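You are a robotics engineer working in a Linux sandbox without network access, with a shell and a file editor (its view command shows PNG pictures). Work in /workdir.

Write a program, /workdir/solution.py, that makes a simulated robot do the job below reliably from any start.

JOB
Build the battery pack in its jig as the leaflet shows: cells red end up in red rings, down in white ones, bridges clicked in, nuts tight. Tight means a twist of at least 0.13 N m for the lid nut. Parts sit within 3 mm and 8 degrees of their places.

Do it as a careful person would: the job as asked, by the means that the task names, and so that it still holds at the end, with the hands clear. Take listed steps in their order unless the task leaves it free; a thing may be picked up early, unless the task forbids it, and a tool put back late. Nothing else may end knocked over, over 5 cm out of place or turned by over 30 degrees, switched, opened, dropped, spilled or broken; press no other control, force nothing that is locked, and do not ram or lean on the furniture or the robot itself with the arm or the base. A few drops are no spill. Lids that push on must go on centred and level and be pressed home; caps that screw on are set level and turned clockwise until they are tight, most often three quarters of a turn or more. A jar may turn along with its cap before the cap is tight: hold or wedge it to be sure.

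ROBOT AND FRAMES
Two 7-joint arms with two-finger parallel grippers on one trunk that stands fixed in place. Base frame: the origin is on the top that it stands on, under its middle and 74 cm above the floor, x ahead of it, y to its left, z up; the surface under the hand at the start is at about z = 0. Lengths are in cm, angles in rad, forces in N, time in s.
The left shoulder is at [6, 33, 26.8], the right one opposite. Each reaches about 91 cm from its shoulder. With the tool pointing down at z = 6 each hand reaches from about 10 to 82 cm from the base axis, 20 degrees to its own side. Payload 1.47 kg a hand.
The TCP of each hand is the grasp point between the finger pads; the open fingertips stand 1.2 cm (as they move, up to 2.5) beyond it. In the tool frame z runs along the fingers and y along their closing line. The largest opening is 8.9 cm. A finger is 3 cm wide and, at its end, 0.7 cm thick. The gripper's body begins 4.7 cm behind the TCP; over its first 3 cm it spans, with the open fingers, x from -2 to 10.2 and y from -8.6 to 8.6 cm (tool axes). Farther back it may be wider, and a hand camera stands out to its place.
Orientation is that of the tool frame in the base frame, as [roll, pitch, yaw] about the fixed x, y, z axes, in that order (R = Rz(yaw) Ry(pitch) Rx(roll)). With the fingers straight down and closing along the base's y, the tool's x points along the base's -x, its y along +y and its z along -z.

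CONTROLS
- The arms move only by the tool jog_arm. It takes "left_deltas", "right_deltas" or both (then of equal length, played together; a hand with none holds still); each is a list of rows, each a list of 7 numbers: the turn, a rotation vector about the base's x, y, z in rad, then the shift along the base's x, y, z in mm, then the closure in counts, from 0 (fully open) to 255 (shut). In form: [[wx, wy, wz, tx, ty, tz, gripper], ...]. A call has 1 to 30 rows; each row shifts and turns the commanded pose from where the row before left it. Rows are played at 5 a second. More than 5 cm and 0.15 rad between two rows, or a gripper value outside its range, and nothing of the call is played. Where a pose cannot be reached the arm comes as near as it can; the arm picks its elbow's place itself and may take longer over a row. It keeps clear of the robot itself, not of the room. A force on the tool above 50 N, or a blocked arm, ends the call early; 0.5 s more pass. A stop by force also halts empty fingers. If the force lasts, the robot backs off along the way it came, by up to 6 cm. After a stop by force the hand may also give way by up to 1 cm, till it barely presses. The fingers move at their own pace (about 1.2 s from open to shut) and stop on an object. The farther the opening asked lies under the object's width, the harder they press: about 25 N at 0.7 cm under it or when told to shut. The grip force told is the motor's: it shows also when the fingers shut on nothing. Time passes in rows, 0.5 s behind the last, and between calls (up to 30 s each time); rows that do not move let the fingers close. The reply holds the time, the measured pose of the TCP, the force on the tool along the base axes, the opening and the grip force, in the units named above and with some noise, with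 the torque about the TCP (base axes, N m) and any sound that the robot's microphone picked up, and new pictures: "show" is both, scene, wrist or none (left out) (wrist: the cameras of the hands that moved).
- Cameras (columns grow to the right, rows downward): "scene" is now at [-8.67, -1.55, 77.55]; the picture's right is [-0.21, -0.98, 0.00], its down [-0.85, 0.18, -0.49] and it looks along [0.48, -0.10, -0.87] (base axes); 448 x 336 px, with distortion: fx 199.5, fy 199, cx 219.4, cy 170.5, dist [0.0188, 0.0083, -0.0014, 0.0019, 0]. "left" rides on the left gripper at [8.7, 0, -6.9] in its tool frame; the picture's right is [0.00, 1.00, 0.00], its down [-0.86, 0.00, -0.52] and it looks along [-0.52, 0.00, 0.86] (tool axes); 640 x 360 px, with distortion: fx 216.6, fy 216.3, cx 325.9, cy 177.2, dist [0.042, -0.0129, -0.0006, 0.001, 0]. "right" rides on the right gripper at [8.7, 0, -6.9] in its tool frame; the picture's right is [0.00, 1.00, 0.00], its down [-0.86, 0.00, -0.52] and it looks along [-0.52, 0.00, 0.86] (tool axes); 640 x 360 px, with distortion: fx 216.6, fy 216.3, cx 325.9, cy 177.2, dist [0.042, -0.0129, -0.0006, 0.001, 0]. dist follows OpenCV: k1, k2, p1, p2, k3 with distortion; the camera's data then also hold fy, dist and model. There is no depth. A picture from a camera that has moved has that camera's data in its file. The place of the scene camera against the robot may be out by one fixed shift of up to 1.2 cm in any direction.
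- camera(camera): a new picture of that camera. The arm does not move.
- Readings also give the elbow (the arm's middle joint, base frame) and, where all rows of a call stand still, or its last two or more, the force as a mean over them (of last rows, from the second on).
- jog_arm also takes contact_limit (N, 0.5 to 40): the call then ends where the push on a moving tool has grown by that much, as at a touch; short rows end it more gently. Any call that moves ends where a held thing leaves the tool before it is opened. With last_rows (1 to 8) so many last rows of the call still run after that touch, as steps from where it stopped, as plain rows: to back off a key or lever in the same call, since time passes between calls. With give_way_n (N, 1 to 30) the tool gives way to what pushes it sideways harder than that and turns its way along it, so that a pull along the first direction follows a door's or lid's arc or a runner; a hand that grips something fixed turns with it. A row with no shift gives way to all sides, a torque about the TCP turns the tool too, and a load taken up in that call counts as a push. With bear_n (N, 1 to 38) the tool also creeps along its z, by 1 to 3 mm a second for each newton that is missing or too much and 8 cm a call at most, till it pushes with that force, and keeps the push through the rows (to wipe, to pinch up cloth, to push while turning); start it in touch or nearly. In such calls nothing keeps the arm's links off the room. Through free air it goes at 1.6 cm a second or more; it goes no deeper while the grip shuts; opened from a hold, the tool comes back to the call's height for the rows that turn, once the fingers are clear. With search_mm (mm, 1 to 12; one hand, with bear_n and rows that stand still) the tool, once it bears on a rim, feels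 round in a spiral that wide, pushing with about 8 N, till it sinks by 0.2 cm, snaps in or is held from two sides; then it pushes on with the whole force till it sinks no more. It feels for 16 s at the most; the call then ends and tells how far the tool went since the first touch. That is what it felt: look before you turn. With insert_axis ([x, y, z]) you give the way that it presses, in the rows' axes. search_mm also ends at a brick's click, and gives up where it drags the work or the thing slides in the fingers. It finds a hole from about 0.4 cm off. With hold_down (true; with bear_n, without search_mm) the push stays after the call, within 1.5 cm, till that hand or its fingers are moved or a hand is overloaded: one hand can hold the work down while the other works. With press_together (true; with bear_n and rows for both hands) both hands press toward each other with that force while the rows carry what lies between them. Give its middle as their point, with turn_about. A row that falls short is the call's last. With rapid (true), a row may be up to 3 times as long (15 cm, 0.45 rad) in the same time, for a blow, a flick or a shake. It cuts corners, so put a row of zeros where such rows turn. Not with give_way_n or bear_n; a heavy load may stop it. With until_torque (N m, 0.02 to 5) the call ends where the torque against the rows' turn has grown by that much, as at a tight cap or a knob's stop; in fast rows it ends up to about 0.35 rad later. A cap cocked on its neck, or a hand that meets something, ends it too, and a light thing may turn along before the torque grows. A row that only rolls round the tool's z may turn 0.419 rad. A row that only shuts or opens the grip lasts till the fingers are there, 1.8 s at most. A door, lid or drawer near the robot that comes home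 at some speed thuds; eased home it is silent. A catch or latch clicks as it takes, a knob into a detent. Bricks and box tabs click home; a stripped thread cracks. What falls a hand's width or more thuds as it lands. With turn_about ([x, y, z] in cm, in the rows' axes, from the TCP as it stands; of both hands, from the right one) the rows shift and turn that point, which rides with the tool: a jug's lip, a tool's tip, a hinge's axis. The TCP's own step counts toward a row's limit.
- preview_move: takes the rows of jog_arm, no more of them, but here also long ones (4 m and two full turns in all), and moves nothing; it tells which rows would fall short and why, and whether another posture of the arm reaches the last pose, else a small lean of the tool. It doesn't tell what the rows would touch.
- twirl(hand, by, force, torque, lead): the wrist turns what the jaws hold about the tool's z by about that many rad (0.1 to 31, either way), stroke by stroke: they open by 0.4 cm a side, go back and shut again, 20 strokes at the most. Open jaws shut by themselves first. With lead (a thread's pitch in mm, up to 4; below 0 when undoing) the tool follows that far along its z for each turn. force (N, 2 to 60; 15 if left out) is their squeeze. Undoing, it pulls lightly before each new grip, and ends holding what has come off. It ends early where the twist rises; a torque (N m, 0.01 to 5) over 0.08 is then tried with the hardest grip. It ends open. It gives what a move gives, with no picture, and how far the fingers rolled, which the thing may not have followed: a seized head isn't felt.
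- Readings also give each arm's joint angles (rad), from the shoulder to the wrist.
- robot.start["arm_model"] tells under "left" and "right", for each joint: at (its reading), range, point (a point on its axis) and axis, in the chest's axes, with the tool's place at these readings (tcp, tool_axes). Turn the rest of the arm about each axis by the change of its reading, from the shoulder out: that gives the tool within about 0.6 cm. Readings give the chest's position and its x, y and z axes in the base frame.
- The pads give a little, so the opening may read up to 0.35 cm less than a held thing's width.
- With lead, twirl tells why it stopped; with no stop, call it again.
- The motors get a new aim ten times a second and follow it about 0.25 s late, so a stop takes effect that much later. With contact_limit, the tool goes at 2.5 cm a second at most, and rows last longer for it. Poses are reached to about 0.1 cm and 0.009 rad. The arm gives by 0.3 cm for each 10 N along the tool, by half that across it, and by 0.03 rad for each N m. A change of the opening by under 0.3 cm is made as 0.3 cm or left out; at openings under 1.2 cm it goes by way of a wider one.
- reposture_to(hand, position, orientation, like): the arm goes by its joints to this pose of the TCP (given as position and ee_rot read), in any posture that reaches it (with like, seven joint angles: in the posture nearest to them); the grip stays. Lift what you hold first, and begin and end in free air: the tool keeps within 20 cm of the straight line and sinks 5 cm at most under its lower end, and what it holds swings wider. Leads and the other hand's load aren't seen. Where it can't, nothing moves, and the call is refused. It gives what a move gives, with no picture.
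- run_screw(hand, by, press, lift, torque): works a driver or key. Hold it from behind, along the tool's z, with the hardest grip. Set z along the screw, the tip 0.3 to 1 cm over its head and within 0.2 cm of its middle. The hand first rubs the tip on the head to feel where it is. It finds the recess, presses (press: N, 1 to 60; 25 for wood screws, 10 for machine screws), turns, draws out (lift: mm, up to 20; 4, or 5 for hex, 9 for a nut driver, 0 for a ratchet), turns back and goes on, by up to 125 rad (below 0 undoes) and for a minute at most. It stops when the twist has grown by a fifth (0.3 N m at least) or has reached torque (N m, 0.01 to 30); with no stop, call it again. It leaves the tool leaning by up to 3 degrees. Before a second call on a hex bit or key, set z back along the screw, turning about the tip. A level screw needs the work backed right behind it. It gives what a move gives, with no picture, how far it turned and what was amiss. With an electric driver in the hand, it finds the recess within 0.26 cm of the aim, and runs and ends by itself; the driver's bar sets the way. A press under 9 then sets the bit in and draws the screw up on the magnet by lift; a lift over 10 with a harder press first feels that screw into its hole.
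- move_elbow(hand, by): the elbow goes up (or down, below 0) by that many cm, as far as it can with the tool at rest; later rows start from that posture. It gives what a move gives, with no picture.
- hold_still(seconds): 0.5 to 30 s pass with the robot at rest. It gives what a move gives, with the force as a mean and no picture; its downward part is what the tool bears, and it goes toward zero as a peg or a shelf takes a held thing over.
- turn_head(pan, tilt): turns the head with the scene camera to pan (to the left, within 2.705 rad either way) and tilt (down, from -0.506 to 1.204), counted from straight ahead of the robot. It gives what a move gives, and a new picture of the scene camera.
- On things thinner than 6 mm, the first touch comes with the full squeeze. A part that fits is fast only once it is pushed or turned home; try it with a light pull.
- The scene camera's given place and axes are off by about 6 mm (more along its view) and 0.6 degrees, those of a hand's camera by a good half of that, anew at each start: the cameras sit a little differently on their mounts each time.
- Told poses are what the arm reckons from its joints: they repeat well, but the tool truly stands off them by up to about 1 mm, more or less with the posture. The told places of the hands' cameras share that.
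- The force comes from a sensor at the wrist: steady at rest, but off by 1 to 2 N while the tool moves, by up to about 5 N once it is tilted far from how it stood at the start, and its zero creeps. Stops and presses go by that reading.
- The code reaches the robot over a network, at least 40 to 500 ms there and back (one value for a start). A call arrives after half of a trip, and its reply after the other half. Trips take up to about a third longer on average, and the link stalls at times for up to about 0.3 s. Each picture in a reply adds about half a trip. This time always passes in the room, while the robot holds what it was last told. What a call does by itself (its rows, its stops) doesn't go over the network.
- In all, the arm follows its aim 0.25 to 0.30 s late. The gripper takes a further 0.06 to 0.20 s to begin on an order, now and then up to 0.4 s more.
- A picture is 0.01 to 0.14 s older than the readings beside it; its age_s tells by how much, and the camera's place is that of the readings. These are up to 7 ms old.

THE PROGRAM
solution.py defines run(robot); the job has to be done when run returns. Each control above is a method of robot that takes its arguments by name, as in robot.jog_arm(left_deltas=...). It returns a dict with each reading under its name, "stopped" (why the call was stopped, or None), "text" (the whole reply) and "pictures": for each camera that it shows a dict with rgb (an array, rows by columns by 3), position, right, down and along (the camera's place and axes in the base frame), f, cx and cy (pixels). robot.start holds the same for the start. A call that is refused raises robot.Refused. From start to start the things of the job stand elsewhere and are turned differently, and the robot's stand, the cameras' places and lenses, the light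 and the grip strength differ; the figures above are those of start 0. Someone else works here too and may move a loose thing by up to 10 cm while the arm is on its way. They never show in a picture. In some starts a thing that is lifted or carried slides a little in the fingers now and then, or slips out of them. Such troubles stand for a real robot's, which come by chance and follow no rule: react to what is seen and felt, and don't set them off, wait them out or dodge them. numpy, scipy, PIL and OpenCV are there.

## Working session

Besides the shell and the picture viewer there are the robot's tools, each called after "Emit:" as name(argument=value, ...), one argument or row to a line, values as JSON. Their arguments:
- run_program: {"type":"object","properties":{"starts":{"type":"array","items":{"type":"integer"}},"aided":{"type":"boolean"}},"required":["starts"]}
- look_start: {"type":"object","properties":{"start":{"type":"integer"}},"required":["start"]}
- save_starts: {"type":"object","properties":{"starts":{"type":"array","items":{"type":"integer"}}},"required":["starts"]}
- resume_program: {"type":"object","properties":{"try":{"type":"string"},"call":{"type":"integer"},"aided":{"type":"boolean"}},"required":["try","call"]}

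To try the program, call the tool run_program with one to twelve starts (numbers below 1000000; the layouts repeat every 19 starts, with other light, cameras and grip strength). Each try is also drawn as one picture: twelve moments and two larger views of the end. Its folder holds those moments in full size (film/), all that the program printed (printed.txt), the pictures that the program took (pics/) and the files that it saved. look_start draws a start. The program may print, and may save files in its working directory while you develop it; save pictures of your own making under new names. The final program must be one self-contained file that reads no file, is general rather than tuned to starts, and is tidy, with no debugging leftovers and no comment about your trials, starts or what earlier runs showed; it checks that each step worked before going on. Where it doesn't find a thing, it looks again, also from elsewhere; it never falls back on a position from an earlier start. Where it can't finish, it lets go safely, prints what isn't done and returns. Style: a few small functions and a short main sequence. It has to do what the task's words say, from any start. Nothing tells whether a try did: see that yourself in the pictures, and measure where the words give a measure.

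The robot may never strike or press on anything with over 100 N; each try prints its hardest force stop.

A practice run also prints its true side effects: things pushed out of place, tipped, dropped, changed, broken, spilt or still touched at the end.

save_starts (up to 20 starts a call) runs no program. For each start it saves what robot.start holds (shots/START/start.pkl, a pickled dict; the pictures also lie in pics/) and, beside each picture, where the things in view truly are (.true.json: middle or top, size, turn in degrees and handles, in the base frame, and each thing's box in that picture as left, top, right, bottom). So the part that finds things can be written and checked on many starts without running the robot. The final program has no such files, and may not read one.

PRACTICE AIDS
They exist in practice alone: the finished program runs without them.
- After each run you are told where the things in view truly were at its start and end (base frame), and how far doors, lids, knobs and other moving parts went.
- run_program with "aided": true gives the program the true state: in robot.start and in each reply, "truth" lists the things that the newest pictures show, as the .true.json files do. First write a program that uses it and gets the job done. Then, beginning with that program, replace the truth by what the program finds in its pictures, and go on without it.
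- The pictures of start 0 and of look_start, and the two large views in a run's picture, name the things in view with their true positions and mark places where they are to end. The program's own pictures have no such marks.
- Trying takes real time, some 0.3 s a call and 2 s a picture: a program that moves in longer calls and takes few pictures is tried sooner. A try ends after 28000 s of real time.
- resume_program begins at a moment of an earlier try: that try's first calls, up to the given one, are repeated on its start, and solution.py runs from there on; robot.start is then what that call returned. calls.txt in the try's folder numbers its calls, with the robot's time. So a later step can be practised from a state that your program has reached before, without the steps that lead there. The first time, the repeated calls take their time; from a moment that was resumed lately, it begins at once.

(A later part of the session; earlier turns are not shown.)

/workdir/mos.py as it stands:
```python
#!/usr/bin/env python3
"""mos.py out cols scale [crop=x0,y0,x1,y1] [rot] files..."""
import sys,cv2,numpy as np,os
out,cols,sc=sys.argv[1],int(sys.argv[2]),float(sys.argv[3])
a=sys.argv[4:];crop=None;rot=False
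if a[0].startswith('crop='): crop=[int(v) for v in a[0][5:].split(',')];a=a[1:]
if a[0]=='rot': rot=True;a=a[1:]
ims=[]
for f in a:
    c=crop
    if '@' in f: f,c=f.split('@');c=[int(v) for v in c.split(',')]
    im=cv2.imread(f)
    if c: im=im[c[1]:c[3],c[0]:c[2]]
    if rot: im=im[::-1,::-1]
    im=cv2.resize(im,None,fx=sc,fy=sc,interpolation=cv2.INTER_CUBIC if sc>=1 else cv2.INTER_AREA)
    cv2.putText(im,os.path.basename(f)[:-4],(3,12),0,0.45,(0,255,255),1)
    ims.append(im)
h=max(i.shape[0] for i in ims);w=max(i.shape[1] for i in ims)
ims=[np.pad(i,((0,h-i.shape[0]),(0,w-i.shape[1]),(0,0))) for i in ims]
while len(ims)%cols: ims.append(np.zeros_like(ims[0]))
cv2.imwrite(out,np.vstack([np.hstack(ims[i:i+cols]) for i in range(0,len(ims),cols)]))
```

```bash
cd /workdir && cat truth_all.txt | cut -c1-260 | head -330; cat shots/0/pics/*scene.true.json | head -80; cat t2.py t4.py
```

```text
== start 0 [40.88, 21.7, 30.83] [37.59, -11.23, 32.42] [-3.141, 0.0, -3.14] [-3.142, 0.002, -3.14] [-0.208, 1.056] [0.0, 0.0, 26.81]
   battery assemb [33.5, -4.5, 1.1] [60.0, 24.0, 2.2] -90.0 0 [0.0, 2.2]
   contact bridge [22.3, -10.8, 1.5] [1.4, 5.0, 1.4] -168.0 0 [0.8, 2.2]
   contact bridge [24.0, -33.0, 1.5] [1.4, 5.0, 1.4] -73.0 0 [0.8, 2.2]
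   contact bridge [31.2, -14.6, 1.5] [1.4, 5.0, 1.4] -136.0 0 [0.8, 2.2]
   lid nut        [41.7, -7.1, 1.5] [2.2, 2.2, 1.3] -90.0 0 [0.8, 2.1]
   lid nut        [45.4, -4.5, 1.5] [2.2, 2.2, 1.3] -10.0 0 [0.8, 2.1]
   lower cell hol [33.5, -4.5, 6.1] [12.4, 6.1, 10.7] -90.0 0 [0.8, 11.5]
   pack cell      [25.2, 19.0, 4.1] [1.8, 1.8, 6.5] 61.0 0 [0.8, 7.3]
   pack cell      [27.3, 8.0, 4.1] [1.8, 1.8, 6.5] -90.0 180 [0.8, 7.3]
   pack cell      [27.3, 12.5, 4.1] [1.8, 1.8, 6.5] -90.0 0 [0.8, 7.3]
   pack cell      [32.8, 8.0, 4.1] [1.8, 1.8, 6.5] -90.0 180 [0.8, 7.3]
   pack cell      [32.8, 12.5, 4.1] [1.8, 1.8, 6.5] -90.0 0 [0.8, 7.3]
   pack cell      [32.8, 17.0, 4.1] [1.8, 1.8, 6.5] -90.0 180 [0.8, 7.3]
   pack lid       [43.9, -20.8, 1.5] [12.6, 5.6, 1.4] -101.0 0 [0.8, 2.2]
   protection boa [32.3, -31.1, 2.3] [12.2, 4.0, 2.2] 76.0 6 [0.5, 4.2]
   upper cell hol [39.0, 10.4, 2.1] [12.8, 6.1, 2.5] 84.0 0 [0.8, 3.3]
== start 1 [43.06, 16.97, 27.37] [43.21, -16.63, 29.6] [-3.141, 0.0, 3.142] [-3.141, 0.0, 3.142] [-0.415, 0.998] [0.01, -0.01, 26.8]
   battery pack l [60.4, -14.7, 13.3] [42.0, 19.3, 26.5] -87.0 0 [0.0, 26.5]
   contact bridge [7.5, -14.4, 0.7] [1.4, 5.0, 1.4] -129.0 0 [0.0, 1.4]
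   contact bridge [23.5, -17.4, 1.5] [1.4, 5.0, 1.4] 42.0 0 [0.8, 2.2]
   contact bridge [29.1, -35.0, 1.5] [1.4, 5.0, 1.4] -28.0 0 [0.8, 2.2]
   lid nut        [42.9, -6.2, 1.5] [2.2, 2.2, 1.3] 158.0 0 [0.8, 2.1]
   lid nut        [44.2, -15.9, 1.5] [2.2, 2.2, 1.3] 116.0 0 [0.8, 2.1]
   lower cell hol [33.5, -9.5, 6.1] [12.4, 6.1, 10.7] -90.0 0 [0.8, 11.5]
   pack cell      [22.2, 15.3, 4.1] [1.8, 1.8, 6.5] 105.0 0 [0.8, 7.3]
   pack cell      [27.3, 3.0, 4.1] [1.8, 1.8, 6.5] -90.0 180 [0.8, 7.3]
   pack cell      [27.3, 7.5, 4.1] [1.8, 1.8, 6.5] -90.0 0 [0.8, 7.3]
   pack cell      [32.8, 3.0, 4.1] [1.8, 1.8, 6.5] -90.0 180 [0.8, 7.3]
   pack cell      [32.8, 7.5, 4.1] [1.8, 1.8, 6.5] -90.0 0 [0.8, 7.3]
   pack cell      [32.8, 12.0, 4.1] [1.8, 1.8, 6.5] -90.0 180 [0.8, 7.3]
   pack lid       [42.1, -33.9, 1.5] [12.6, 5.6, 1.4] -96.0 0 [0.8, 2.2]
   protection boa [34.3, -26.5, 2.9] [12.2, 4.0, 2.2] -90.0 0 [1.8, 4.0]
   upper cell hol [43.7, 16.8, 2.1] [12.8, 6.1, 2.5] -175.0 0 [0.8, 3.3]
== start 2 [40.75, 21.92, 28.22] [37.64, -10.71, 30.37] [-3.142, 0.0, -3.141] [3.141, 0.0, 3.142] [-0.058, 1.063] [0.02, -0.0, 26.77]
   battery pack l [55.8, -6.2, 13.3] [42.0, 19.3, 26.5] -97.0 0 [0.0, 26.5]
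   contact bridge [8.8, -13.7, 0.7] [1.4, 5.0, 1.4] 134.0 0 [0.0, 1.4]
   contact bridge [19.9, -22.8, 1.5] [1.4, 5.0, 1.4] -166.0 0 [0.8, 2.2]
   contact bridge [24.4, -37.0, 1.5] [1.4, 5.0, 1.4] 77.0 0 [0.8, 2.2]
   lid nut        [34.6, -1.2, 1.5] [2.2, 2.2, 1.3] -77.0 0 [0.8, 2.1]
   lid nut        [35.1, -16.2, 1.5] [2.2, 2.2, 1.3] -151.0 0 [0.8, 2.1]
   lower cell hol [28.5, -9.5, 6.1] [12.4, 6.1, 10.7] -90.0 0 [0.8, 11.5]
   pack cell      [19.0, 24.9, 0.9] [1.8, 1.8, 6.5] 0.0 90 [-0.4, 2.2]
   pack cell      [22.3, 3.0, 4.1] [1.8, 1.8, 6.5] -90.0 180 [0.8, 7.3]
   pack cell      [22.3, 7.5, 4.1] [1.8, 1.8, 6.5] -90.0 0 [0.8, 7.3]
   pack cell      [27.8, 3.0, 4.1] [1.8, 1.8, 6.5] -90.0 180 [0.8, 7.3]
   pack cell      [27.8, 7.5, 4.1] [1.8, 1.8, 6.5] -90.0 0 [0.8, 7.3]
   pack cell      [27.8, 12.0, 4.1] [1.8, 1.8, 6.5] -90.0 180 [0.8, 7.3]
   pack lid       [36.5, -26.5, 1.5] [12.6, 5.6, 1.4] -90.0 0 [0.8, 2.2]
   protection boa [29.5, -38.3, 1.9] [12.2, 4.0, 2.2] 93.0 0 [0.8, 3.0]
   upper cell hol [37.4, 18.3, 2.1] [12.8, 6.1, 2.5] -98.0 0 [0.8, 3.3]
== start 3 [40.66, 22.09, 25.45] [44.55, -12.55, 27.91] [-3.142, 0.0, 3.141] [3.141, 0.0, 3.141] [-0.101, 1.154] [-0.01, 0.02, 26.82]
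   battery pack l [54.5, -1.7, 13.3] [42.0, 19.3, 26.5] -85.0 0 [0.0, 26.5]
   contact bridge [17.4, -11.5, 1.3] [1.4, 5.0, 1.4] -87.0 9 [0.2, 2.4]
   contact bridge [21.8, -29.3, 1.5] [1.4, 5.0, 1.4] -16.0 0 [0.8, 2.2]
   contact bridge [22.4, -1.5, 1.5] [1.4, 5.0, 1.4] 27.0 0 [0.8, 2.2]
   lid nut        [34.3, -2.7, 1.5] [2.2, 2.2, 1.3] 159.0 0 [0.8, 2.1]
   lid nut        [38.1, -11.2, 1.5] [2.2, 2.2, 1.3] -26.0 0 [0.8, 2.1]
   lower cell hol [28.5, -4.5, 6.1] [12.4, 6.1, 10.7] -90.0 0 [0.8, 11.5]
   pack cell      [11.5, 19.0, 0.9] [1.8, 1.8, 6.5] 89.0 90 [-0.3, 2.1]
   pack cell      [22.3, 8.0, 4.1] [1.8, 1.8, 6.5] -90.0 180 [0.8, 7.3]
   pack cell      [22.3, 12.5, 4.1] [1.8, 1.8, 6.5] -90.0 0 [0.8, 7.3]
   pack cell      [27.8, 8.0, 4.1] [1.8, 1.8, 6.5] -90.0 180 [0.8, 7.3]
   pack cell      [27.8, 12.5, 4.1] [1.8, 1.8, 6.5] -90.0 0 [0.8, 7.3]
   pack cell      [27.8, 17.0, 4.1] [1.8, 1.8, 6.5] -90.0 180 [0.8, 7.3]
   pack lid       [36.5, -30.9, 1.4] [12.6, 5.6, 1.4] -91.0 1 [0.5, 2.2]
   protection boa [29.0, -20.2, 2.5] [12.2, 4.0, 2.2] 15.0 18 [0.8, 4.2]
   upper cell hol [33.8, 16.3, 2.1] [12.8, 6.1, 2.5] 87.0 0 [0.8, 3.3]
== start 4 [36.51, 44.49, 31.62] [38.97, 3.89, 34.93] [3.141, 0.0, 3.142] [3.141, 0.0, 3.141] [0.269, 1.126] [-0.0, -0.01, 26.78]
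   battery pack l [57.3, 3.8, 13.3] [42.0, 19.3, 26.5] -88.0 0 [0.0, 26.5]
   contact bridge [15.7, -19.3, 1.2] [1.4, 5.0, 1.4] 122.0 13 [-0.1, 2.4]
   contact bridge [16.0, -4.0, 1.2] [1.4, 5.0, 1.4] -138.0 36 [-0.3, 2.7]
   contact bridge [19.6, 2.9, 1.5] [1.4, 5.0, 1.4] 178.0 0 [0.8, 2.2]
   lid nut        [34.8, -0.7, 1.5] [2.2, 2.2, 1.3] 75.0 0 [0.8, 2.1]
   lid nut        [34.9, 8.4, 1.5] [2.2, 2.2, 1.3] 149.0 0 [0.8, 2.1]
   lower cell hol [28.5, 5.5, 6.1] [12.4, 6.1, 10.7] -90.0 0 [0.8, 11.5]
   pack cell      [21.8, 30.5, 4.1] [1.8, 1.8, 6.5] -81.0 0 [0.8, 7.3]
   pack cell      [22.3, 18.0, 4.1] [1.8, 1.8, 6.5] -90.0 180 [0.8, 7.3]
   pack cell      [22.3, 22.5, 4.1] [1.8, 1.8, 6.5] -90.0 0 [0.8, 7.3]
   pack cell      [27.8, 18.0, 4.1] [1.8, 1.8, 6.5] -90.0 180 [0.8, 7.3]
   pack cell      [27.8, 22.5, 4.1] [1.8, 1.8, 6.5] -90.0 0 [0.8, 7.3]
   pack cell      [27.8, 27.0, 4.1] [1.8, 1.8, 6.5] -90.0 180 [0.8, 7.3]
   pack lid       [36.5, -11.5, 1.5] [12.6, 5.6, 1.4] -90.0 0 [0.8, 2.2]
   protection boa [29.3, -11.5, 2.9] [12.2, 4.0, 2.2] -90.0 0 [1.8, 4.0]
   upper cell hol [35.7, 23.5, 2.1] [12.8, 6.1, 2.5] -90.0 0 [0.8, 3.3]
== start 5 [42.62, 18.07, 26.52] [36.95, -12.96, 33.07] [-3.142, -0.002, -3.14] [-3.142, 0.0, -3.141] [-0.065, 1.051] [0.0, -0.0, 26.8]
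   battery pack l [61.7, 0.6, 13.3] [42.0, 19.3, 26.5] -88.0 0 [0.0, 26.5]
   contact bridge [24.4, -16.9, 1.5] [1.4, 5.0, 1.4] -84.0 0 [0.8, 2.2]
   contact bridge [24.5, -10.6, 1.5] [1.4, 5.0, 1.4] 74.0 0 [0.8, 2.2]
   contact bridge [25.9, -21.6, 1.5] [1.4, 5.0, 1.4] -100.0 0 [0.8, 2.2]
   lid nut        [42.3, -14.7, 1.5] [2.2, 2.2, 1.3] 101.0 0 [0.8, 2.1]
   lid nut        [43.8, -5.1, 1.5] [2.2, 2.2, 1.3] 162.0 0 [0.8, 2.1]
   lower cell hol [33.5, -9.5, 6.1] [12.4, 6.1, 10.7] -90.0 0 [0.8, 11.5]
   pack cell      [24.0, 11.6, 4.1] [1.8, 1.8, 6.5] -124.0 0 [0.8, 7.3]
   pack cell      [27.3, 3.0, 4.1] [1.8, 1.8, 6.5] -90.0 180 [0.8, 7.3]
   pack cell      [27.3, 7.5, 4.1] [1.8, 1.8, 6.5] -90.0 0 [0.8, 7.3]
   pack cell      [32.8, 3.0, 4.1] [1.8, 1.8, 6.5] -90.0 180 [0.8, 7.3]
   pack cell      [32.8, 7.5, 4.1] [1.8, 1.8, 6.5] -90.0 0 [0.8, 7.3]
   pack cell      [32.8, 12.0, 4.1] [1.8, 1.8, 6.5] -90.0 180 [0.8, 7.3]
   pack lid       [43.2, -25.6, 1.5] [12.6, 5.6, 1.4] -63.0 0 [0.8, 2.2]
   protection boa [34.3, -26.5, 2.9] [12.2, 4.0, 2.2] -90.0 0 [1.8, 4.0]
   upper cell hol [37.6, 20.7, 2.0] [12.8, 6.1, 2.5] 150.0 10 [-0.2, 4.3]
== start 6 [38.03, 9.34, 33.11] [35.58, -16.44, 33.29] [-3.142, 0.0, -3.141] [3.141, 0.0, 3.142] [-0.337, 1.082] [-0.02, -0.01, 26.79]
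   battery assemb [33.5, -9.5, 1.1] [60.0, 24.0, 2.2] -90.0 0 [0.0, 2.2]
   contact bridge [15.3, -19.1, 0.7] [1.4, 5.0, 1.4] 71.0 0 [0.0, 1.4]
   contact bridge [23.8, -15.5, 1.5] [1.4, 5.0, 1.4] 1.0 0 [0.8, 2.2]
   contact bridge [24.3, -9.6, 1.5] [1.4, 5.0, 1.4] 72.0 0 [0.8, 2.2]
   lid nut        [40.2, -21.2, 1.5] [2.2, 2.2, 1.3] -162.0 0 [0.8, 2.1]
   lid nut        [42.1, -13.8, 1.5] [2.2, 2.2, 1.3] 63.0 0 [0.8, 2.1]
   lower cell hol [33.5, -9.5, 6.1] [12.4, 6.1, 10.7] -90.0 0 [0.8, 11.5]
   pack cell      [20.5, 12.4, 3.3] [1.8, 1.8, 6.5] 21.0 0 [0.0, 6.5]
   pack cell      [27.3, 3.0, 4.1] [1.8, 1.8, 6.5] -90.0 180 [0.8, 7.3]
   pack cell      [27.3, 7.5, 4.1] [1.8, 1.8, 6.5] -90.0 0 [0.8, 7.3]
   pack cell      [32.8, 3.0, 4.1] [1.8, 1.8, 6.5] -90.0 180 [0.8, 7.3]
   pack cell      [32.8, 7.5, 4.1] [1.8, 1.8, 6.5] -90.0 0 [0.8, 7.3]
   pack cell      [32.8, 12.0, 4.1] [1.8, 1.8, 6.5] -90.0 180 [0.8, 7.3]
   pack lid       [42.2, -35.4, 1.4] [12.6, 5.6, 1.4] 89.0 1 [0.6, 2.2]
   protection boa [34.3, -26.5, 2.9] [12.2, 4.0, 2.2] -90.0 0 [1.8, 4.0]
   upper cell hol [44.4, 6.0, 2.1] [12.8, 6.1, 2.5] 91.0 0 [0.8, 3.3]
== start 7 [43.53, 47.04, 27.09] [46.27, 0.46, 33.27] [-3.138, 0.0, -3.137] [3.142, 0.0, -3.14] [0.051, 1.098] [0.0, 0.0, 26.78]
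   battery pack l [60.0, 6.1, 13.3] [42.0, 19.3, 26.5] -89.0 0 [0.0, 26.5]
   contact bridge [16.0, 6.6, 0.7] [1.4, 5.0, 1.4] 27.0 0 [0.0, 1.4]
   contact bridge [21.8, -20.8, 1.2] [1.4, 5.0, 1.4] 55.0 15 [-0.1, 2.5]
   contact bridge [25.5, -12.0, 1.5] [1.4, 5.0, 1.4] 25.0 0 [0.8, 2.2]
   lid nut        [41.7, 2.9, 1.5] [2.2, 2.2, 1.3] -90.0 0 [0.8, 2.1]
   lid nut        [47.2, 2.8, 0.7] [2.2, 2.2, 1.3] 179.0 0 [0.0, 1.3]
   lower cell hol [33.5, 5.5, 6.1] [12.4, 6.1, 10.7] -90.0 0 [0.8, 11.5]
   pack cell      [22.6, 33.2, 4.1] [1.8, 1.8, 6.5] 140.0 0 [0.8, 7.3]
   pack cell      [27.3, 18.0, 4.1] [1.8, 1.8, 6.5] -90.0 180 [0.8, 7.3]
   pack cell      [27.3, 22.5, 4.1] [1.8, 1.8, 6.5] -90.0 0 [0.8, 7.3]
   pack cell      [32.8, 18.0, 4.1] [1.8, 1.8, 6.5] -90.0 180 [0.8, 7.3]
   pack cell      [32.8, 22.5, 4.1] [1.8, 1.8, 6.5] -90.0 0 [0.8, 7.3]
   pack cell      [32.8, 27.0, 4.1] [1.8, 1.8, 6.5] -90.0 180 [0.8, 7.3]
   pack lid       [43.9, -8.8, 1.5] [12.6, 5.6, 1.4] -101.0 0 [0.8, 2.2]
   protection boa [34.3, -11.5, 2.9] [12.2, 4.0, 2.2] -90.0 0 [1.8, 4.0]
   upper cell hol [40.5, 31.5, 2.1] [12.8, 6.1, 2.5] -111.0 0 [0.8, 3.3]
== start 8 [43.77, 14.99, 27.34] [42.55, -18.2, 25.45] [3.141, 0.0, -3.14] [-3.141, 0.002, -3.142] [-0.227, 1.063] [0.0, -0.0, 26.81]
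   battery pack l [55.0, -7.0, 13.3] [42.0, 19.3, 26.5] -86.0 0 [0.0, 26.5]
   contact bridge [17.1, -18.6, 1.5] [1.4, 5.0, 1.4] 14.0 0 [0.8, 2.2]
   contact bridge [20.1, -42.2, 1.5] [1.4, 5.0, 1.4] -14.0 0 [0.8, 2.2]
   contact bridge [21.0, -29.7, 1.5] [1.4, 5.0, 1.4] 83.0 0 [0.8, 2.2]
   lid nut        [34.5, -9.0, 1.5] [2.2, 2.2, 1.3] -169.0 0 [0.8, 2.1]
   lid nut        [35.1, -15.3, 1.5] [2.2, 2.2, 1.3] 140.0 0 [0.8, 2.1]
   lower cell hol [28.5, -14.5, 6.1] [12.4, 6.1, 10.7] -90.0 0 [0.8, 11.5]
   pack cell      [19.0, 9.5, 4.1] [1.8, 1.8, 6.5] -30.0 0 [0.8, 7.3]
   pack cell      [22.3, -2.0, 4.1] [1.8, 1.8, 6.5] -90.0 180 [0.8, 7.3]
   pack cell      [22.3, 2.5, 4.1] [1.8, 1.8, 6.5] -90.0 0 [0.8, 7.3]
   pack cell      [27.8, -2.0, 4.1] [1.8, 1.8, 6.5] -90.0 180 [0.8, 7.3]
   pack cell      [27.8, 2.5, 4.1] [1.8, 1.8, 6.5] -90.0 0 [0.8, 7.3]
   pack cell      [27.8, 7.0, 4.1] [1.8, 1.8, 6.5] -90.0 180 [0.8, 7.3]
   pack lid       [38.7, -38.5, 1.5] [12.6, 5.6, 1.4] 75.0 0 [0.8, 2.2]
   protection boa [29.3, -31.5, 2.9] [12.2, 4.0, 2.2] -90.0 0 [1.8, 4.0]
   upper cell hol [35.0, 13.8, 2.1] [12.8, 6.1, 2.5] -165.0 0 [0.8, 3.3]
== start 9 [34.29, 18.97, 35.68] [44.53, -12.57, 26.9] [3.141, 0.0, -3.141] [-3.141, 0.0, -3.142] [-0.003, 1.203] [0.0, -0.01, 26.8]
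   battery pack l [57.9, -9.0, 13.3] [42.0, 19.3, 26.5] -90.0 0 [0.0, 26.5]
   contact bridge [1.3, -20.4, 0.7] [1.4, 5.0, 1.4] -73.0 0 [0.0, 1.4]
   contact bridge [19.6, -9.7, 1.5] [1.4, 5.0, 1.4] 12.0 0 [0.8, 2.2]
   contact bridge [22.8, -3.2, 1.5] [1.4, 5.0, 1.4] 174.0 0 [0.8, 2.2]
   lid nut        [34.9, -5.5, 1.5] [2.2, 2.2, 1.3] -101.0 0 [0.8, 2.1]
   lid nut        [41.2, -7.1, 1.0] [2.2, 2.2, 1.3] 5.0 45 [-0.3, 2.3]
   lower cell hol [28.5, -4.5, 6.1] [12.4, 6.1, 10.7] -90.0 0 [0.8, 11.5]
   pack cell      [7.5, 18.0, 3.3] [1.8, 1.8, 6.5] 131.0 0 [0.0, 6.5]
   pack cell      [22.3, 8.0, 4.1] [1.8, 1.8, 6.5] -90.0 180 [0.8, 7.3]
   pack cell      [22.3, 12.5, 4.1] [1.8, 1.8, 6.5] -90.0 0 [0.8, 7.3]
   pack cell      [27.8, 8.0, 4.1] [1.8, 1.8, 6.5] -90.0 180 [0.8, 7.3]
   pack cell      [27.8, 12.5, 4.1] [1.8, 1.8, 6.5] -90.0 0 [0.8, 7.3]
   pack cell      [27.8, 17.0, 4.1] [1.8, 1.8, 6.5] -90.0 180 [0.8, 7.3]
   pack lid       [38.4, -25.7, 1.5] [12.6, 5.6, 1.4] 71.0 0 [0.8, 2.2]
   protection boa [26.8, -23.7, 2.7] [12.2, 4.0, 2.2] 79.0 16 [0.8, 4.7]
   upper cell hol [38.8, 12.8, 2.1] [12.8, 6.1, 2.5] 83.0 0 [0.8, 3.3]
== start 10 [39.02, 24.75, 32.3] [38.81, -4.98, 35.68] [3.14, 0.0, -3.141] [-3.141, 0.0, -3.14] [-0.047, 1.157] [0.02, -0.0, 26.79]
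   battery pack l [55.5, -5.1, 13.3] [42.0, 19.3, 26.5] -90.0 0 [0.0, 26.5]
   contact bridge [6.9, -20.1, 0.7] [1.4, 5.0, 1.4] -80.0 0 [0.0, 1.4]
   contact bridge [17.5, -26.5, 1.3] [1.4, 5.0, 1.4] 109.0 9 [0.2, 2.4]
   contact bridge [19.8, -5.2, 1.5] [1.4, 5.0, 1.4] -103.0 0 [0.8, 2.2]
   lid nut        [36.7, -7.1, 1.5] [2.2, 2.2, 1.3] -90.0 0 [0.8, 2.1]
   lid nut        [36.7, -1.9, 1.5] [2.2, 2.2, 1.3] -90.0 0 [0.8, 2.1]
   lower cell hol [28.5, -4.5, 6.1] [12.4, 6.1, 10.7] -90.0 0 [0.8, 11.5]
   pack cell      [21.1, 23.9, 4.1] [1.8, 1.8, 6.5] -75.0 0 [0.8, 7.3]
   pack cell      [22.3, 8.0, 4.1] [1.8, 1.8, 6.5] -90.0 180 [0.8, 7.3]
   pack cell      [22.3, 12.5, 4.1] [1.8, 1.8, 6.5] -90.0 0 [0.8, 7.3]
   pack cell      [27.8, 8.0, 4.1] [1.8, 1.8, 6.5] -90.0 180 [0.8, 7.3]
   pack cell      [27.8, 12.5, 4.1] [1.8, 1.8, 6.5] -90.0 0 [0.8, 7.3]
   pack cell      [27.8, 17.0, 4.1] [1.8, 1.8, 6.5] -90.0 180 [0.8, 7.3]
   pack lid       [37.7, -23.5, 1.5] [12.6, 5.6, 1.4] -76.0 0 [0.8, 2.2]
   protection boa [28.0, -23.8, 2.9] [12.2, 4.0, 2.2] 69.0 0 [1.8, 4.0]
   upper cell hol [38.1, 23.0, 2.1] [12.8, 6.1, 2.5] 166.0 0 [0.8, 3.3]
== start 11 [37.28, 27.45, 35.48] [54.0, -7.07, 27.17] [-3.14, -0.002, -3.14] [-3.142, 0.0, -3.142] [0.047, 1.115] [0.01, 0.0, 26.8]
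   battery pack l [62.7, 0.3, 13.3] [42.0, 19.3, 26.5] -89.0 0 [0.0, 26.5]
   contact bridge [19.3, -20.1, 0.9] [1.4, 5.0, 1.4] 106.0 6 [-0.1, 1.8]
   contact bridge [24.1, -15.2, 1.5] [1.4, 5.0, 1.4] 72.0 0 [0.8, 2.2]
   contact bridge [26.1, 2.7, 1.5] [1.4, 5.0, 1.4] 170.0 0 [0.8, 2.2]
   lid nut        [39.2, -7.1, 1.5] [2.2, 2.2, 1.3] 99.0 0 [0.8, 2.1]
   lid nut        [42.0, 7.3, 1.5] [2.2, 2.2, 1.3] -93.0 0 [0.8, 2.1]
   lower cell hol [33.5, 0.5, 6.1] [12.4, 6.1, 10.7] -90.0 0 [0.8, 11.5]
   pack cell      [12.0, 20.2, 3.3] [1.8, 1.8, 6.5] -12.0 0 [0.0, 6.5]
   pack cell      [27.3, 13.0, 4.1] [1.8, 1.8, 6.5] -90.0 180 [0.8, 7.3]
   pack cell      [27.3, 17.5, 4.1] [1.8, 1.8, 6.5] -90.0 0 [0.8, 7.3]
   pack cell      [32.8, 13.0, 4.1] [1.8, 1.8, 6.5] -90.0 180 [0.8, 7.3]
< truncated lines 200-204 >
....4, 22.7, 2.1] [12.8, 6.1, 2.5] 80.0 0 [0.8, 3.3]
== start 12 [37.33, 11.88, 31.94] [34.91, -17.78, 33.32] [-3.137, -0.004, -3.138] [3.14, 0.0, 3.142] [-0.175, 1.147] [0.02, -0.01, 26.8]
   battery pack l [55.2, -21.1, 13.3] [42.0, 19.3, 26.5] -88.0 0 [0.0, 26.5]
   contact bridge [7.2, -7.5, 0.7] [1.4, 5.0, 1.4] 27.0 0 [0.0, 1.4]
   contact bridge [19.7, -36.9, 1.5] [1.4, 5.0, 1.4] -139.0 0 [0.8, 2.2]
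   contact bridge [19.8, -14.3, 1.5] [1.4, 5.0, 1.4] 16.0 0 [0.8, 2.2]
   lid nut        [36.6, -25.7, 1.5] [2.2, 2.2, 1.3] 165.0 0 [0.8, 2.1]
   lid nut        [38.1, -19.6, 1.5] [2.2, 2.2, 1.3] -75.0 0 [0.8, 2.1]
   lower cell hol [28.5, -9.5, 6.1] [12.4, 6.1, 10.7] -90.0 0 [0.8, 11.5]
   pack cell      [22.0, 18.2, 4.1] [1.8, 1.8, 6.5] 107.0 0 [0.8, 7.3]
   pack cell      [22.3, 3.0, 4.1] [1.8, 1.8, 6.5] -90.0 180 [0.8, 7.3]
   pack cell      [22.3, 7.5, 4.1] [1.8, 1.8, 6.5] -90.0 0 [0.8, 7.3]
   pack cell      [27.8, 3.0, 4.1] [1.8, 1.8, 6.5] -90.0 180 [0.8, 7.3]
   pack cell      [27.8, 7.5, 4.1] [1.8, 1.8, 6.5] -90.0 0 [0.8, 7.3]
   pack cell      [27.8, 12.0, 4.1] [1.8, 1.8, 6.5] -90.0 180 [0.8, 7.3]
   pack lid       [38.3, -34.8, 1.5] [12.6, 5.6, 1.4] 96.0 0 [0.8, 2.2]
   protection boa [29.3, -26.5, 2.9] [12.2, 4.0, 2.2] -90.0 0 [1.8, 4.0]
   upper cell hol [37.3, 9.2, 2.1] [12.8, 6.1, 2.5] 115.0 0 [0.8, 3.3]
== start 13 [40.62, 22.19, 29.22] [42.7, -17.94, 27.39] [-3.141, 0.004, 3.14] [3.141, 0.0, 3.141] [-0.206, 1.114] [-0.0, -0.0, 26.8]
   battery pack l [54.6, -17.6, 13.3] [42.0, 19.3, 26.5] -95.0 0 [0.0, 26.5]
   contact bridge [18.4, -8.2, 1.5] [1.4, 5.0, 1.4] -40.0 0 [0.8, 2.2]
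   contact bridge [19.0, -15.9, 1.5] [1.4, 5.0, 1.4] -6.0 0 [0.8, 2.2]
   contact bridge [19.1, -31.4, 1.5] [1.4, 5.0, 1.4] 57.0 0 [0.8, 2.2]
   lid nut        [36.7, -12.1, 1.5] [2.2, 2.2, 1.3] -90.0 0 [0.8, 2.1]
   lid nut        [36.7, -6.9, 1.5] [2.2, 2.2, 1.3] -90.0 0 [0.8, 2.1]
   lower cell hol [28.5, -9.5, 6.1] [12.4, 6.1, 10.7] -90.0 0 [0.8, 11.5]
   pack cell      [18.4, 17.1, 4.1] [1.8, 1.8, 6.5] -127.0 0 [0.8, 7.3]
   pack cell      [22.3, 3.0, 4.1] [1.8, 1.8, 6.5] -90.0 180 [0.8, 7.3]
   pack cell      [22.3, 7.5, 4.1] [1.8, 1.8, 6.5] -90.0 0 [0.8, 7.3]
   pack cell      [27.8, 3.0, 4.1] [1.8, 1.8, 6.5] -90.0 180 [0.8, 7.3]
   pack cell      [27.8, 7.5, 4.1] [1.8, 1.8, 6.5] -90.0 0 [0.8, 7.3]
   pack cell      [27.8, 12.0, 4.1] [1.8, 1.8, 6.5] -90.0 180 [0.8, 7.3]
   pack lid       [37.2, -25.5, 1.5] [12.6, 5.6, 1.4] 92.0 0 [0.8, 2.2]
   protection boa [27.5, -37.0, 1.9] [12.2, 4.0, 2.2] 2.0 0 [0.8, 3.0]
   upper cell hol [36.7, 10.9, 2.1] [12.8, 6.1, 2.5] 172.0 0 [0.8, 3.3]
== start 14 [37.43, 27.23, 31.97] [37.76, -10.42, 33.98] [-3.142, 0.0, -3.142] [-3.142, 0.0, 3.142] [-0.126, 1.075] [-0.01, 0.02, 26.8]
   battery assemb [33.5, -4.5, 1.1] [60.0, 24.0, 2.2] -90.0 0 [0.0, 2.2]
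   contact bridge [26.8, -4.3, 1.5] [1.4, 5.0, 1.4] -155.0 0 [0.8, 2.2]
   contact bridge [27.3, -19.7, 1.5] [1.4, 5.0, 1.4] -90.0 0 [0.8, 2.2]
   contact bridge [28.4, -24.6, 1.5] [1.4, 5.0, 1.4] -9.0 0 [0.8, 2.2]
   lid nut        [41.7, -7.1, 1.5] [2.2, 2.2, 1.3] -90.0 0 [0.8, 2.1]
   lid nut        [44.6, -1.5, 1.5] [2.2, 2.2, 1.3] -8.0 0 [0.8, 2.1]
   lower cell hol [33.5, -4.5, 6.1] [12.4, 6.1, 10.7] -90.0 0 [0.8, 11.5]
   pack cell      [23.4, 14.7, 4.1] [1.8, 1.8, 6.5] -96.0 0 [0.8, 7.3]
   pack cell      [27.3, 8.0, 4.1] [1.8, 1.8, 6.5] -90.0 180 [0.8, 7.3]
   pack cell      [27.3, 12.5, 4.1] [1.8, 1.8, 6.5] -90.0 0 [0.8, 7.3]
   pack cell      [32.8, 8.0, 4.1] [1.8, 1.8, 6.5] -90.0 180 [0.8, 7.3]
   pack cell      [32.8, 12.5, 4.1] [1.8, 1.8, 6.5] -90.0 0 [0.8, 7.3]
   pack cell      [32.8, 17.0, 4.1] [1.8, 1.8, 6.5] -90.0 180 [0.8, 7.3]
   pack lid       [35.7, -32.6, 1.5] [12.6, 5.6, 1.4] 180.0 0 [0.8, 2.2]
   protection boa [34.3, -21.5, 2.9] [12.2, 4.0, 2.2] -90.0 0 [1.8, 4.0]
   upper cell hol [39.6, 17.8, 2.1] [12.8, 6.1, 2.5] 88.0 0 [0.8, 3.3]
== start 15 [43.77, 15.06, 25.59] [42.03, -19.38, 28.74] [-3.14, 0.0, -3.14] [-3.141, 0.0, -3.142] [-0.176, 1.079] [0.01, -0.0, 26.81]
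   battery pack l [59.5, -11.4, 13.3] [42.0, 19.3, 26.5] -89.0 0 [0.0, 26.5]
   contact bridge [15.3, -14.9, 0.7] [1.4, 5.0, 1.4] 95.0 0 [0.0, 1.4]
   contact bridge [23.7, -36.9, 1.5] [1.4, 5.0, 1.4] -103.0 0 [0.8, 2.2]
   contact bridge [30.2, -26.1, 1.5] [1.4, 5.0, 1.4] 17.0 0 [0.8, 2.2]
   lid nut        [39.3, -13.3, 1.5] [2.2, 2.2, 1.3] 9.0 0 [0.8, 2.1]
   lid nut        [46.4, -9.6, 1.0] [2.2, 2.2, 1.3] 65.0 38 [-0.5, 2.4]
   lower cell hol [33.5, -9.5, 6.1] [12.4, 6.1, 10.7] -90.0 0 [0.8, 11.5]
   pack cell      [25.3, 15.5, 4.1] [1.8, 1.8, 6.5] -46.0 0 [0.8, 7.3]
   pack cell      [27.3, 3.0, 4.1] [1.8, 1.8, 6.5] -90.0 180 [0.8, 7.3]
   pack cell      [27.3, 7.5, 4.1] [1.8, 1.8, 6.5] -90.0 0 [0.8, 7.3]
   pack cell      [32.8, 3.0, 4.1] [1.8, 1.8, 6.5] -90.0 180 [0.8, 7.3]
   pack cell      [32.8, 12.0, 4.1] [1.8, 1.8, 6.5] -90.0 180 [0.8, 7.3]
   pack cell      [35.4, 7.2, 4.1] [1.8, 1.8, 6.5] -84.0 0 [0.8, 7.3]
   pack lid       [44.0, -31.3, 1.5] [12.6, 5.6, 1.4] 89.0 0 [0.8, 2.2]
   protection boa [32.8, -38.7, 1.9] [12.2, 4.0, 2.2] 83.0 0 [0.8, 3.0]
   upper cell hol [40.6, 17.6, 2.1] [12.8, 6.1, 2.5] -93.0 0 [0.8, 3.3]
== start 16 [40.46, 36.74, 28.77] [38.99, 3.63, 30.73] [-3.141, 0.002, -3.14] [-3.141, 0.0, -3.142] [0.054, 1.148] [0.02, 0.01, 26.82]
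   battery pack l [57.2, 4.4, 13.3] [42.0, 19.3, 26.5] -93.0 0 [0.0, 26.5]
   contact bridge [14.7, -13.9, 0.7] [1.4, 5.0, 1.4] 19.0 90 [0.0, 1.4]
   contact bridge [18.7, -20.3, 1.5] [1.4, 5.0, 1.4] -41.0 0 [0.8, 2.2]
   contact bridge [25.9, -6.6, 1.5] [1.4, 5.0, 1.4] -60.0 0 [0.8, 2.2]
   lid nut        [36.7, 2.9, 1.5] [2.2, 2.2, 1.3] -90.0 0 [0.8, 2.1]
   lid nut        [40.3, 8.1, 1.5] [2.2, 2.2, 1.3] -93.0 0 [0.8, 2.1]
   lower cell hol [28.5, 5.5, 6.1] [12.4, 6.1, 10.7] -90.0 0 [0.8, 11.5]
   pack cell      [20.0, 26.6, 4.1] [1.8, 1.8, 6.5] -64.0 0 [0.8, 7.3]
   pack cell      [22.3, 18.0, 4.1] [1.8, 1.8, 6.5] -90.0 180 [0.8, 7.3]
   pack cell      [22.3, 22.5, 4.1] [1.8, 1.8, 6.5] -90.0 0 [0.8, 7.3]
   pack cell      [27.8, 18.0, 4.1] [1.8, 1.8, 6.5] -90.0 180 [0.8, 7.3]
   pack cell      [27.8, 22.5, 4.1] [1.8, 1.8, 6.5] -90.0 0 [0.8, 7.3]
   pack cell      [27.8, 27.0, 4.1] [1.8, 1.8, 6.5] -90.0 180 [0.8, 7.3]
   pack lid       [36.5, -11.5, 1.5] [12.6, 5.6, 1.4] -90.0 0 [0.8, 2.2]
   protection boa [29.3, -16.6, 2.8] [12.2, 4.0, 2.2] -91.0 8 [0.8, 4.8]
   upper cell hol [15.8, 11.2, 2.0] [12.8, 6.1, 2.5] -171.0 7 [0.0, 4.0]
== start 17 [41.23, 21.01, 31.23] [41.9, -19.66, 30.06] [3.142, 0.0, -3.14] [3.141, 0.002, 3.14] [-0.079, 1.107] [-0.01, -0.01, 26.8]
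   battery pack l [60.5, -8.1, 13.3] [42.0, 19.3, 26.5] -90.0 0 [0.0, 26.5]
   contact bridge [19.4, -30.2, 0.7] [1.4, 5.0, 1.4] -157.0 180 [0.0, 1.4]
   contact bridge [24.9, -11.0, 1.5] [1.4, 5.0, 1.4] -50.0 0 [0.8, 2.2]
   contact bridge [27.9, -32.3, 1.5] [1.4, 5.0, 1.4] -45.0 0 [0.8, 2.2]
   lid nut        [39.6, -3.8, 1.5] [2.2, 2.2, 1.3] 153.0 0 [0.8, 2.1]
   lid nut        [41.4, -18.0, 1.5] [2.2, 2.2, 1.3] 30.0 0 [0.8, 2.1]
   lower cell hol [33.5, -9.5, 6.1] [12.4, 6.1, 10.7] -90.0 0 [0.8, 11.5]
   pack cell      [14.4, 9.5, 3.3] [1.8, 1.8, 6.5] 157.0 0 [0.0, 6.5]
   pack cell      [27.3, 3.0, 4.1] [1.8, 1.8, 6.5] -90.0 180 [0.8, 7.3]
   pack cell      [27.3, 7.5, 4.1] [1.8, 1.8, 6.5] -90.0 0 [0.8, 7.3]
   pack cell      [32.8, 3.0, 4.1] [1.8, 1.8, 6.5] -90.0 180 [0.8, 7.3]
   pack cell      [32.8, 7.5, 4.1] [1.8, 1.8, 6.5] -90.0 0 [0.8, 7.3]
   pack cell      [32.8, 12.0, 4.1] [1.8, 1.8, 6.5] -90.0 180 [0.8, 7.3]
   pack lid       [43.4, -32.5, 1.5] [12.6, 5.6, 1.4] -80.0 0 [0.8, 2.2]
   protection boa [34.3, -26.5, 2.9] [12.2, 4.0, 2.2] -90.0 0 [1.8, 4.0]
   upper cell hol [40.6, 13.4, 2.1] [12.8, 6.1, 2.5] 109.0 0 [0.8, 3.3]
== start 18 [36.14, 28.93, 32.1] [46.22, -2.49, 30.26] [-3.14, 0.0, -3.14] [3.141, 0.0, -3.141] [0.056, 1.101] [-0.0, 0.01, 26.82]
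   battery pack l [60.2, 3.8, 13.3] [42.0, 19.3, 26.5] -91.0 0 [0.0, 26.5]
   contact bridge [14.5, -14.0, 0.7] [1.4, 5.0, 1.4] -29.0 0 [0.0, 1.4]
   contact bridge [20.0, -0.5, 0.7] [1.4, 5.0, 1.4] -179.0 90 [0.0, 1.4]
   contact bridge [21.8, -23.9, 1.2] [1.4, 5.0, 1.4] -68.0 13 [-0.1, 2.5]
   lid nut        [42.9, -5.3, 1.5] [2.2, 2.2, 1.3] -56.0 0 [0.8, 2.1]
   lid nut        [43.0, 2.7, 1.5] [2.2, 2.2, 1.3] 86.0 0 [0.8, 2.1]
   lower cell hol [33.5, 0.5, 6.1] [12.4, 6.1, 10.7] -90.0 0 [0.8, 11.5]
   pack cell      [26.3, 30.3, 4.1] [1.8, 1.8, 6.5] 65.0 0 [0.8, 7.3]
   pack cell      [27.3, 13.0, 4.1] [1.8, 1.8, 6.5] -90.0 180 [0.8, 7.3]
   pack cell      [27.3, 17.5, 4.1] [1.8, 1.8, 6.5] -90.0 0 [0.8, 7.3]
   pack cell      [32.8, 13.0, 4.1] [1.8, 1.8, 6.5] -90.0 180 [0.8, 7.3]
   pack cell      [32.8, 17.5, 4.1] [1.8, 1.8, 6.5] -90.0 0 [0.8, 7.3]
   pack cell      [32.8, 22.0, 4.1] [1.8, 1.8, 6.5] -90.0 180 [0.8, 7.3]
   pack lid       [41.5, -16.5, 1.5] [12.6, 5.6, 1.4] -90.0 0 [0.8, 2.2]
   protection boa [34.3, -16.5, 2.9] [12.2, 4.0, 2.2] -90.0 0 [1.8, 4.0]
   upper cell hol [42.1, 15.4, 2.1] [12.8, 6.1, 2.5] 127.0 0 [0.8, 3.3]
{"time_s": 0.0, "things": [{"name": "pack cell", "centre": [25.2, 19.0, 4.1], "size": [1.8, 1.8, 6.5], "yaw": 61.0, "tilt": 0, "foot_top_z": [0.8, 7.3], "box": [144, 191, 154, 202]}, {"name": "pack cell", "centre": [27.3, 12.5, 4.1], "size": [1.8, 1.8, 6.5], "yaw": -90.0, "tilt": 0, "foot_top_z": [0.8, 7.3], "box": [161, 183, 169, 193]}, {"name": "pack cell", "centre": [27.3, 8.0, 4.1], "size": [1.8, 1.8, 6.5], "yaw": -90.0, "tilt": 180, "foot_top_z": [0.8, 7.3], "box": [172, 182, 180, 191]}, {"name": "pack cell", "centre": [32.8, 17.0, 4.1], "size": [1.8, 1.8, 6.5], "yaw": -90.0, "tilt": 180, "foot_top_z": [0.8, 7.3], "box": [149, 174,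 157, 183]}, {"name": "pack cell", "centre": [32.8, 12.5, 4.1], "size": [1.8, 1.8, 6.5], "yaw": -90.0, "tilt": 0, "foot_top_z": [0.8, 7.3], "box": [160, 171, 168, 182]}, {"name": "pack cell", "centre": [32.8, 8.0, 4.1], "size": [1.8, 1.8, 6.5], "yaw": -90.0, "tilt": 180, "foot_top_z": [0.8, 7.3], "box": [172, 170, 179, 179]}, {"name": "upper cell holder", "centre": [39.0, 10.4, 2.1], "size": [12.8, 6.1, 2.5], "yaw": 84.0, "tilt": 0, "foot_top_z": [0.8, 3.3], "box": [155, 159, 184, 174]}, {"name": "protection board", "centre": [32.3, -31.1, 2.3], "size": [12.2, 4.0, 2.2], "yaw": 76.0, "tilt": 6, "foot_top_z": [0.5, 4.2], "box": [251, 158, 279, 168]}, {"name": "pack lid", "centre": [43.9, -20.8, 1.5], "size": [12.6, 5.6, 1.4], "yaw": -101.0, "tilt": 0, "foot_top_z": [0.8, 2.2], "box": [222, 140, 250, 152]}, {"name": "contact bridge", "centre": [31.2, -14.6, 1.5], "size": [1.4, 5.0, 1.4], "yaw": -136.0, "tilt": 0, "foot_top_z": [0.8, 2.2], "box": [225, 166, 233, 176]}, {"name": "contact bridge", "centre": [22.3, -10.8, 1.5], "size": [1.4, 5.0, 1.4], "yaw": -168.0, "tilt": 0, "foot_top_z": [0.8, 2.2], "box": [219, 187, 232, 196]}, {"name": "contact bridge", "centre": [24.0, -33.0, 1.5], "size": [1.4, 5.0, 1.4], "yaw": -73.0, "tilt": 0, "foot_top_z": [0.8, 2.2], "box": [271, 172, 280, 183]}, {"name": "lid nut", "centre": [45.4, -4.5, 1.5], "size": [2.2, 2.2, 1.3], "yaw": -10.0, "tilt": 0, "foot_top_z": [0.8, 2.1]}, {"name": "lid nut", "centre": [41.7, -7.1, 1.5], "size": [2.2, 2.2, 1.3], "yaw": -90.0, "tilt": 0, "foot_top_z": [0.8, 2.1], "box": [206, 152, 210, 158]}, {"name": "lower cell holder", "centre": [33.5, -4.5, 6.1], "size": [12.4, 6.1, 10.7], "yaw": -90.0, "tilt": 0, "foot_top_z": [0.8, 11.5], "box": [189, 156, 220, 179]}, {"name": "battery assembly jig", "centre": [33.5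, -4.5, 1.1], "size": [60.0, 24.0, 2.2], "yaw": -90.0, "tilt": 0, "foot_top_z": [0.0, 2.2], "box": [135, 140, 280, 213]}]}import pickle,numpy as np,cv2
def top(pic,x0,x1,y0,y1,s,z=0):
    X,Y=np.meshgrid(np.arange(x1,x0,-1/s),np.arange(y1,y0,-1/s),indexing='ij')
    P=np.stack([X,Y,X*0+z],-1)-pic['position']; c=P@np.array([pic['right'],pic['down'],pic['along']]).T
    x,y=c[...,0]/c[...,2],c[...,1]/c[...,2]; r=x*x+y*y; k=pic['dist']; d=1+k[0]*r+k[1]*r*r
    u=pic['f']*(x*d+2*k[2]*x*y+k[3]*(r+2*x*x))+pic['cx']; v=pic['fy']*(y*d+k[2]*(r+2*y*y)+2*k[3]*x*y)+pic['cy']
    u[(c[...,2]<0)|(r>4)]=-1
    return cv2.remap(pic['rgb'][:,:,::-1],u.astype('f4'),v.astype('f4'),cv2.INTER_CUBIC)
if __name__=='__main__':
    o=[]
    for s in (0,1,5,9):
        im=top(pickle.load(open(f'shots/{s}/start.pkl','rb'))['pictures']['scene'],-20,80,-90,70,4).copy()
        for y in range(-90,70,10): cv2.line(im,((70-y)*4,0),((70-y)*4,8),(0,255,255)); cv2.putText(im,str(y),((70-y)*4-8,20),0,.35,(0,255,255))
        for x in range(-20,80,10): cv2.line(im,(0,(80-x)*4),(8,(80-x)*4),(0,255,255)); cv2.putText(im,str(x),(10,(80-x)*4+3),0,.35,(0,255,255))
        o.append(im)
    cv2.imwrite('v/a.png',np.vstack([np.hstack(o[:2]),np.hstack(o[2:])]))
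from off import *
from scipy.optimize import least_squares
S=load('004_start4')
# offline bundle adjustment with SIFT for a reference mount
def ba(idx):
    V=[View(S[i]['pic']) for i in idx]
    sift=cv2.SIFT_create(contrastThreshold=0.015); F=[]
    for v in V:
        g=np.mgrid[-12:12:.05,-30:30:.05].transpose(1,2,0); P=np.dstack([g[...,0]+28.5,g[...,1]+5.5,g[...,0]*0+.8]); px=v.project(P)
        im=cv2.cvtColor(np.clip(v.colour_at(px)*138,0,255).astype('u1'),cv2.COLOR_RGB2GRAY); m=v.shows(px,5).astype('u1')
        k,d=sift.detectAndCompute(im,m); xy=np.array([p.pt for p in k]); W=np.c_[xy[:,1]*.05-12+28.5,xy[:,0]*.05-30+5.5,xy[:,0]*0+.8]
        F.append((W,v.project(W),d))
    M=[]
    for a in range(len(V)):
        for b in range(a):
            for m in cv2.BFMatcher(crossCheck=True).match(F[a][2],F[b][2]):
                if norm(F[a][0][m.queryIdx]-F[b][0][m.trainIdx])<1.5 and m.distance<220: M.append((a,b,F[a][1][m.queryIdx],F[b][1][m.trainIdx]))
    A=np.array([m[0] for m in M]);B=np.array([m[1] for m in M]);pa=np.array([m[2] for m in M]);pb=np.array([m[3] for m in M])
    def res(x):
        mt=pose(rot(x[3:6]),x[:3]); o=np.zeros((2,len(M),2))
        for i,v in enumerate(V):
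            v.camera=v.told@mt
            for k,(I,p) in enumerate(((A,pa),(B,pb))):
                if (I==i).any(): r=v.rays(p[I==i]); o[k,I==i]=(v.camera[:3,3]+r*((x[6]-v.camera[2,3])/r[:,2:]))[:,:2]
        return (o[0]-o[1]).ravel()
    r=least_squares(res,[0,0,0,0,0,0,.8],loss='cauchy',f_scale=.3); r=least_squares(res,r.x,loss='cauchy',f_scale=.05)
    print(len(M),r.x,np.median(abs(r.fun))); return r.x
mounts={'left':ba(range(8)),'right':ba(range(8,16))}
pickle.dump(mounts,open('m4.pkl','wb'))
x=mounts['right']; mt=pose(rot(x[3:6]),x[:3]); o=[]
v=View(S[9]['pic'],mt)
g=np.mgrid[5:-5:-1/60,8:-8:-1/60].transpose(1,2,0)
im=np.clip(v.colour_at(v.project(np.dstack([g[...,0]+28.5,g[...,1]+5.5,g[...,0]*0+2.3])))*138,0,255).astype('u1')[:,:,::-1].copy()
for i in range(17): cv2.line(im,(i*60,0),(i*60,600),(0,255,0) if i==8 else (255,255,0),1)
for i in range(11): cv2.line(im,(0,i*60),(960,i*60),(0,255,0) if i==5 else (255,255,0),1)
cv2.imwrite('v/a.png',im)
```

View /workdir/start0/pics/000_scene.png

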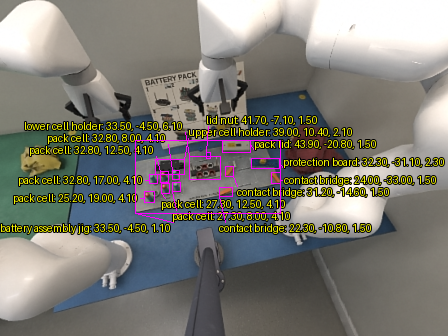

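```bash
cd /workdir && ls runs/004_start4 runs/005_start17 runs/007_start18 | head -100; python3 mos.py v/a.png 2 1 rot runs/004_start4/s00*.png runs/004_start4/s03*.png runs/004_start4/s09*.png runs/004_start4/s12*.png runs/004_start4/s17*.png runs/004_start4/s19*.png
```

```text
runs/004_start4:
calls.txt
film
film.png
pics
printed.txt
s00_cal.png
s01_cal.png
s02_cal.png
s03_cal.png
s04_cal.png
s05_cal.png
s06_cal.png
s07_cal.png
s08_cal.png
s09_cal.png
s10_cal.png
s11_cal.png
s12_cal.png
s13_cal.png
s14_cal.png
s15_cal.png
s16_x.png
s17_board_pre.png
s18_board_hand.png
s19_board_0.png
s20_board_1.png
s21_board_2.png
s22_board_3.png
s23_lid_pre.png
s24_lid_hand.png
s25_lid_0.png
s26_lid_1.png
s27_lid_2.png
s28_lid_3.png
s29_nut_pre.png
s30_nut_hand.png
s31_nut_0.png
s32_nut_1.png
s33_nut_2.png
s34_nut_3.png
s35_bridge_pre.png
s36_bridge_hand.png
s37_bridge_0.png
s38_bridge_1.png
s39_bridge_2.png
s40_bridge_3.png
shots.pkl
solution.py

runs/005_start17:
calls.txt
film
film.png
pics
printed.txt
s00_head.png
s01_head.png
s02_head.png
s03_mast.png
s04_bridge180.png
s05_bridge180.png
s06_bridge180.png
s07_bridge_pre.png
s08_bridge_grip.png
s09_bridge_hand.png
s10_upper_pre.png
s11_upper_grip.png
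s12_upper_hand.png
s13_upper_under.png
s14_bridge_under.png
s15_upper_under.png
s16_bridge_under.png
s17_upper_under.png
s18_bridge_under.png
s19_bridge_side.png
s20_bridge_side.png
shots.pkl
solution.py

runs/007_start18:
calls.txt
film
film.png
pics
printed.txt
s00_b.png
s01_b.png
s02_b.png
s03_b.png
s04_b.png
s05_b.png
s06_u.png
s07_u.png
shots.pkl
solution.py
```

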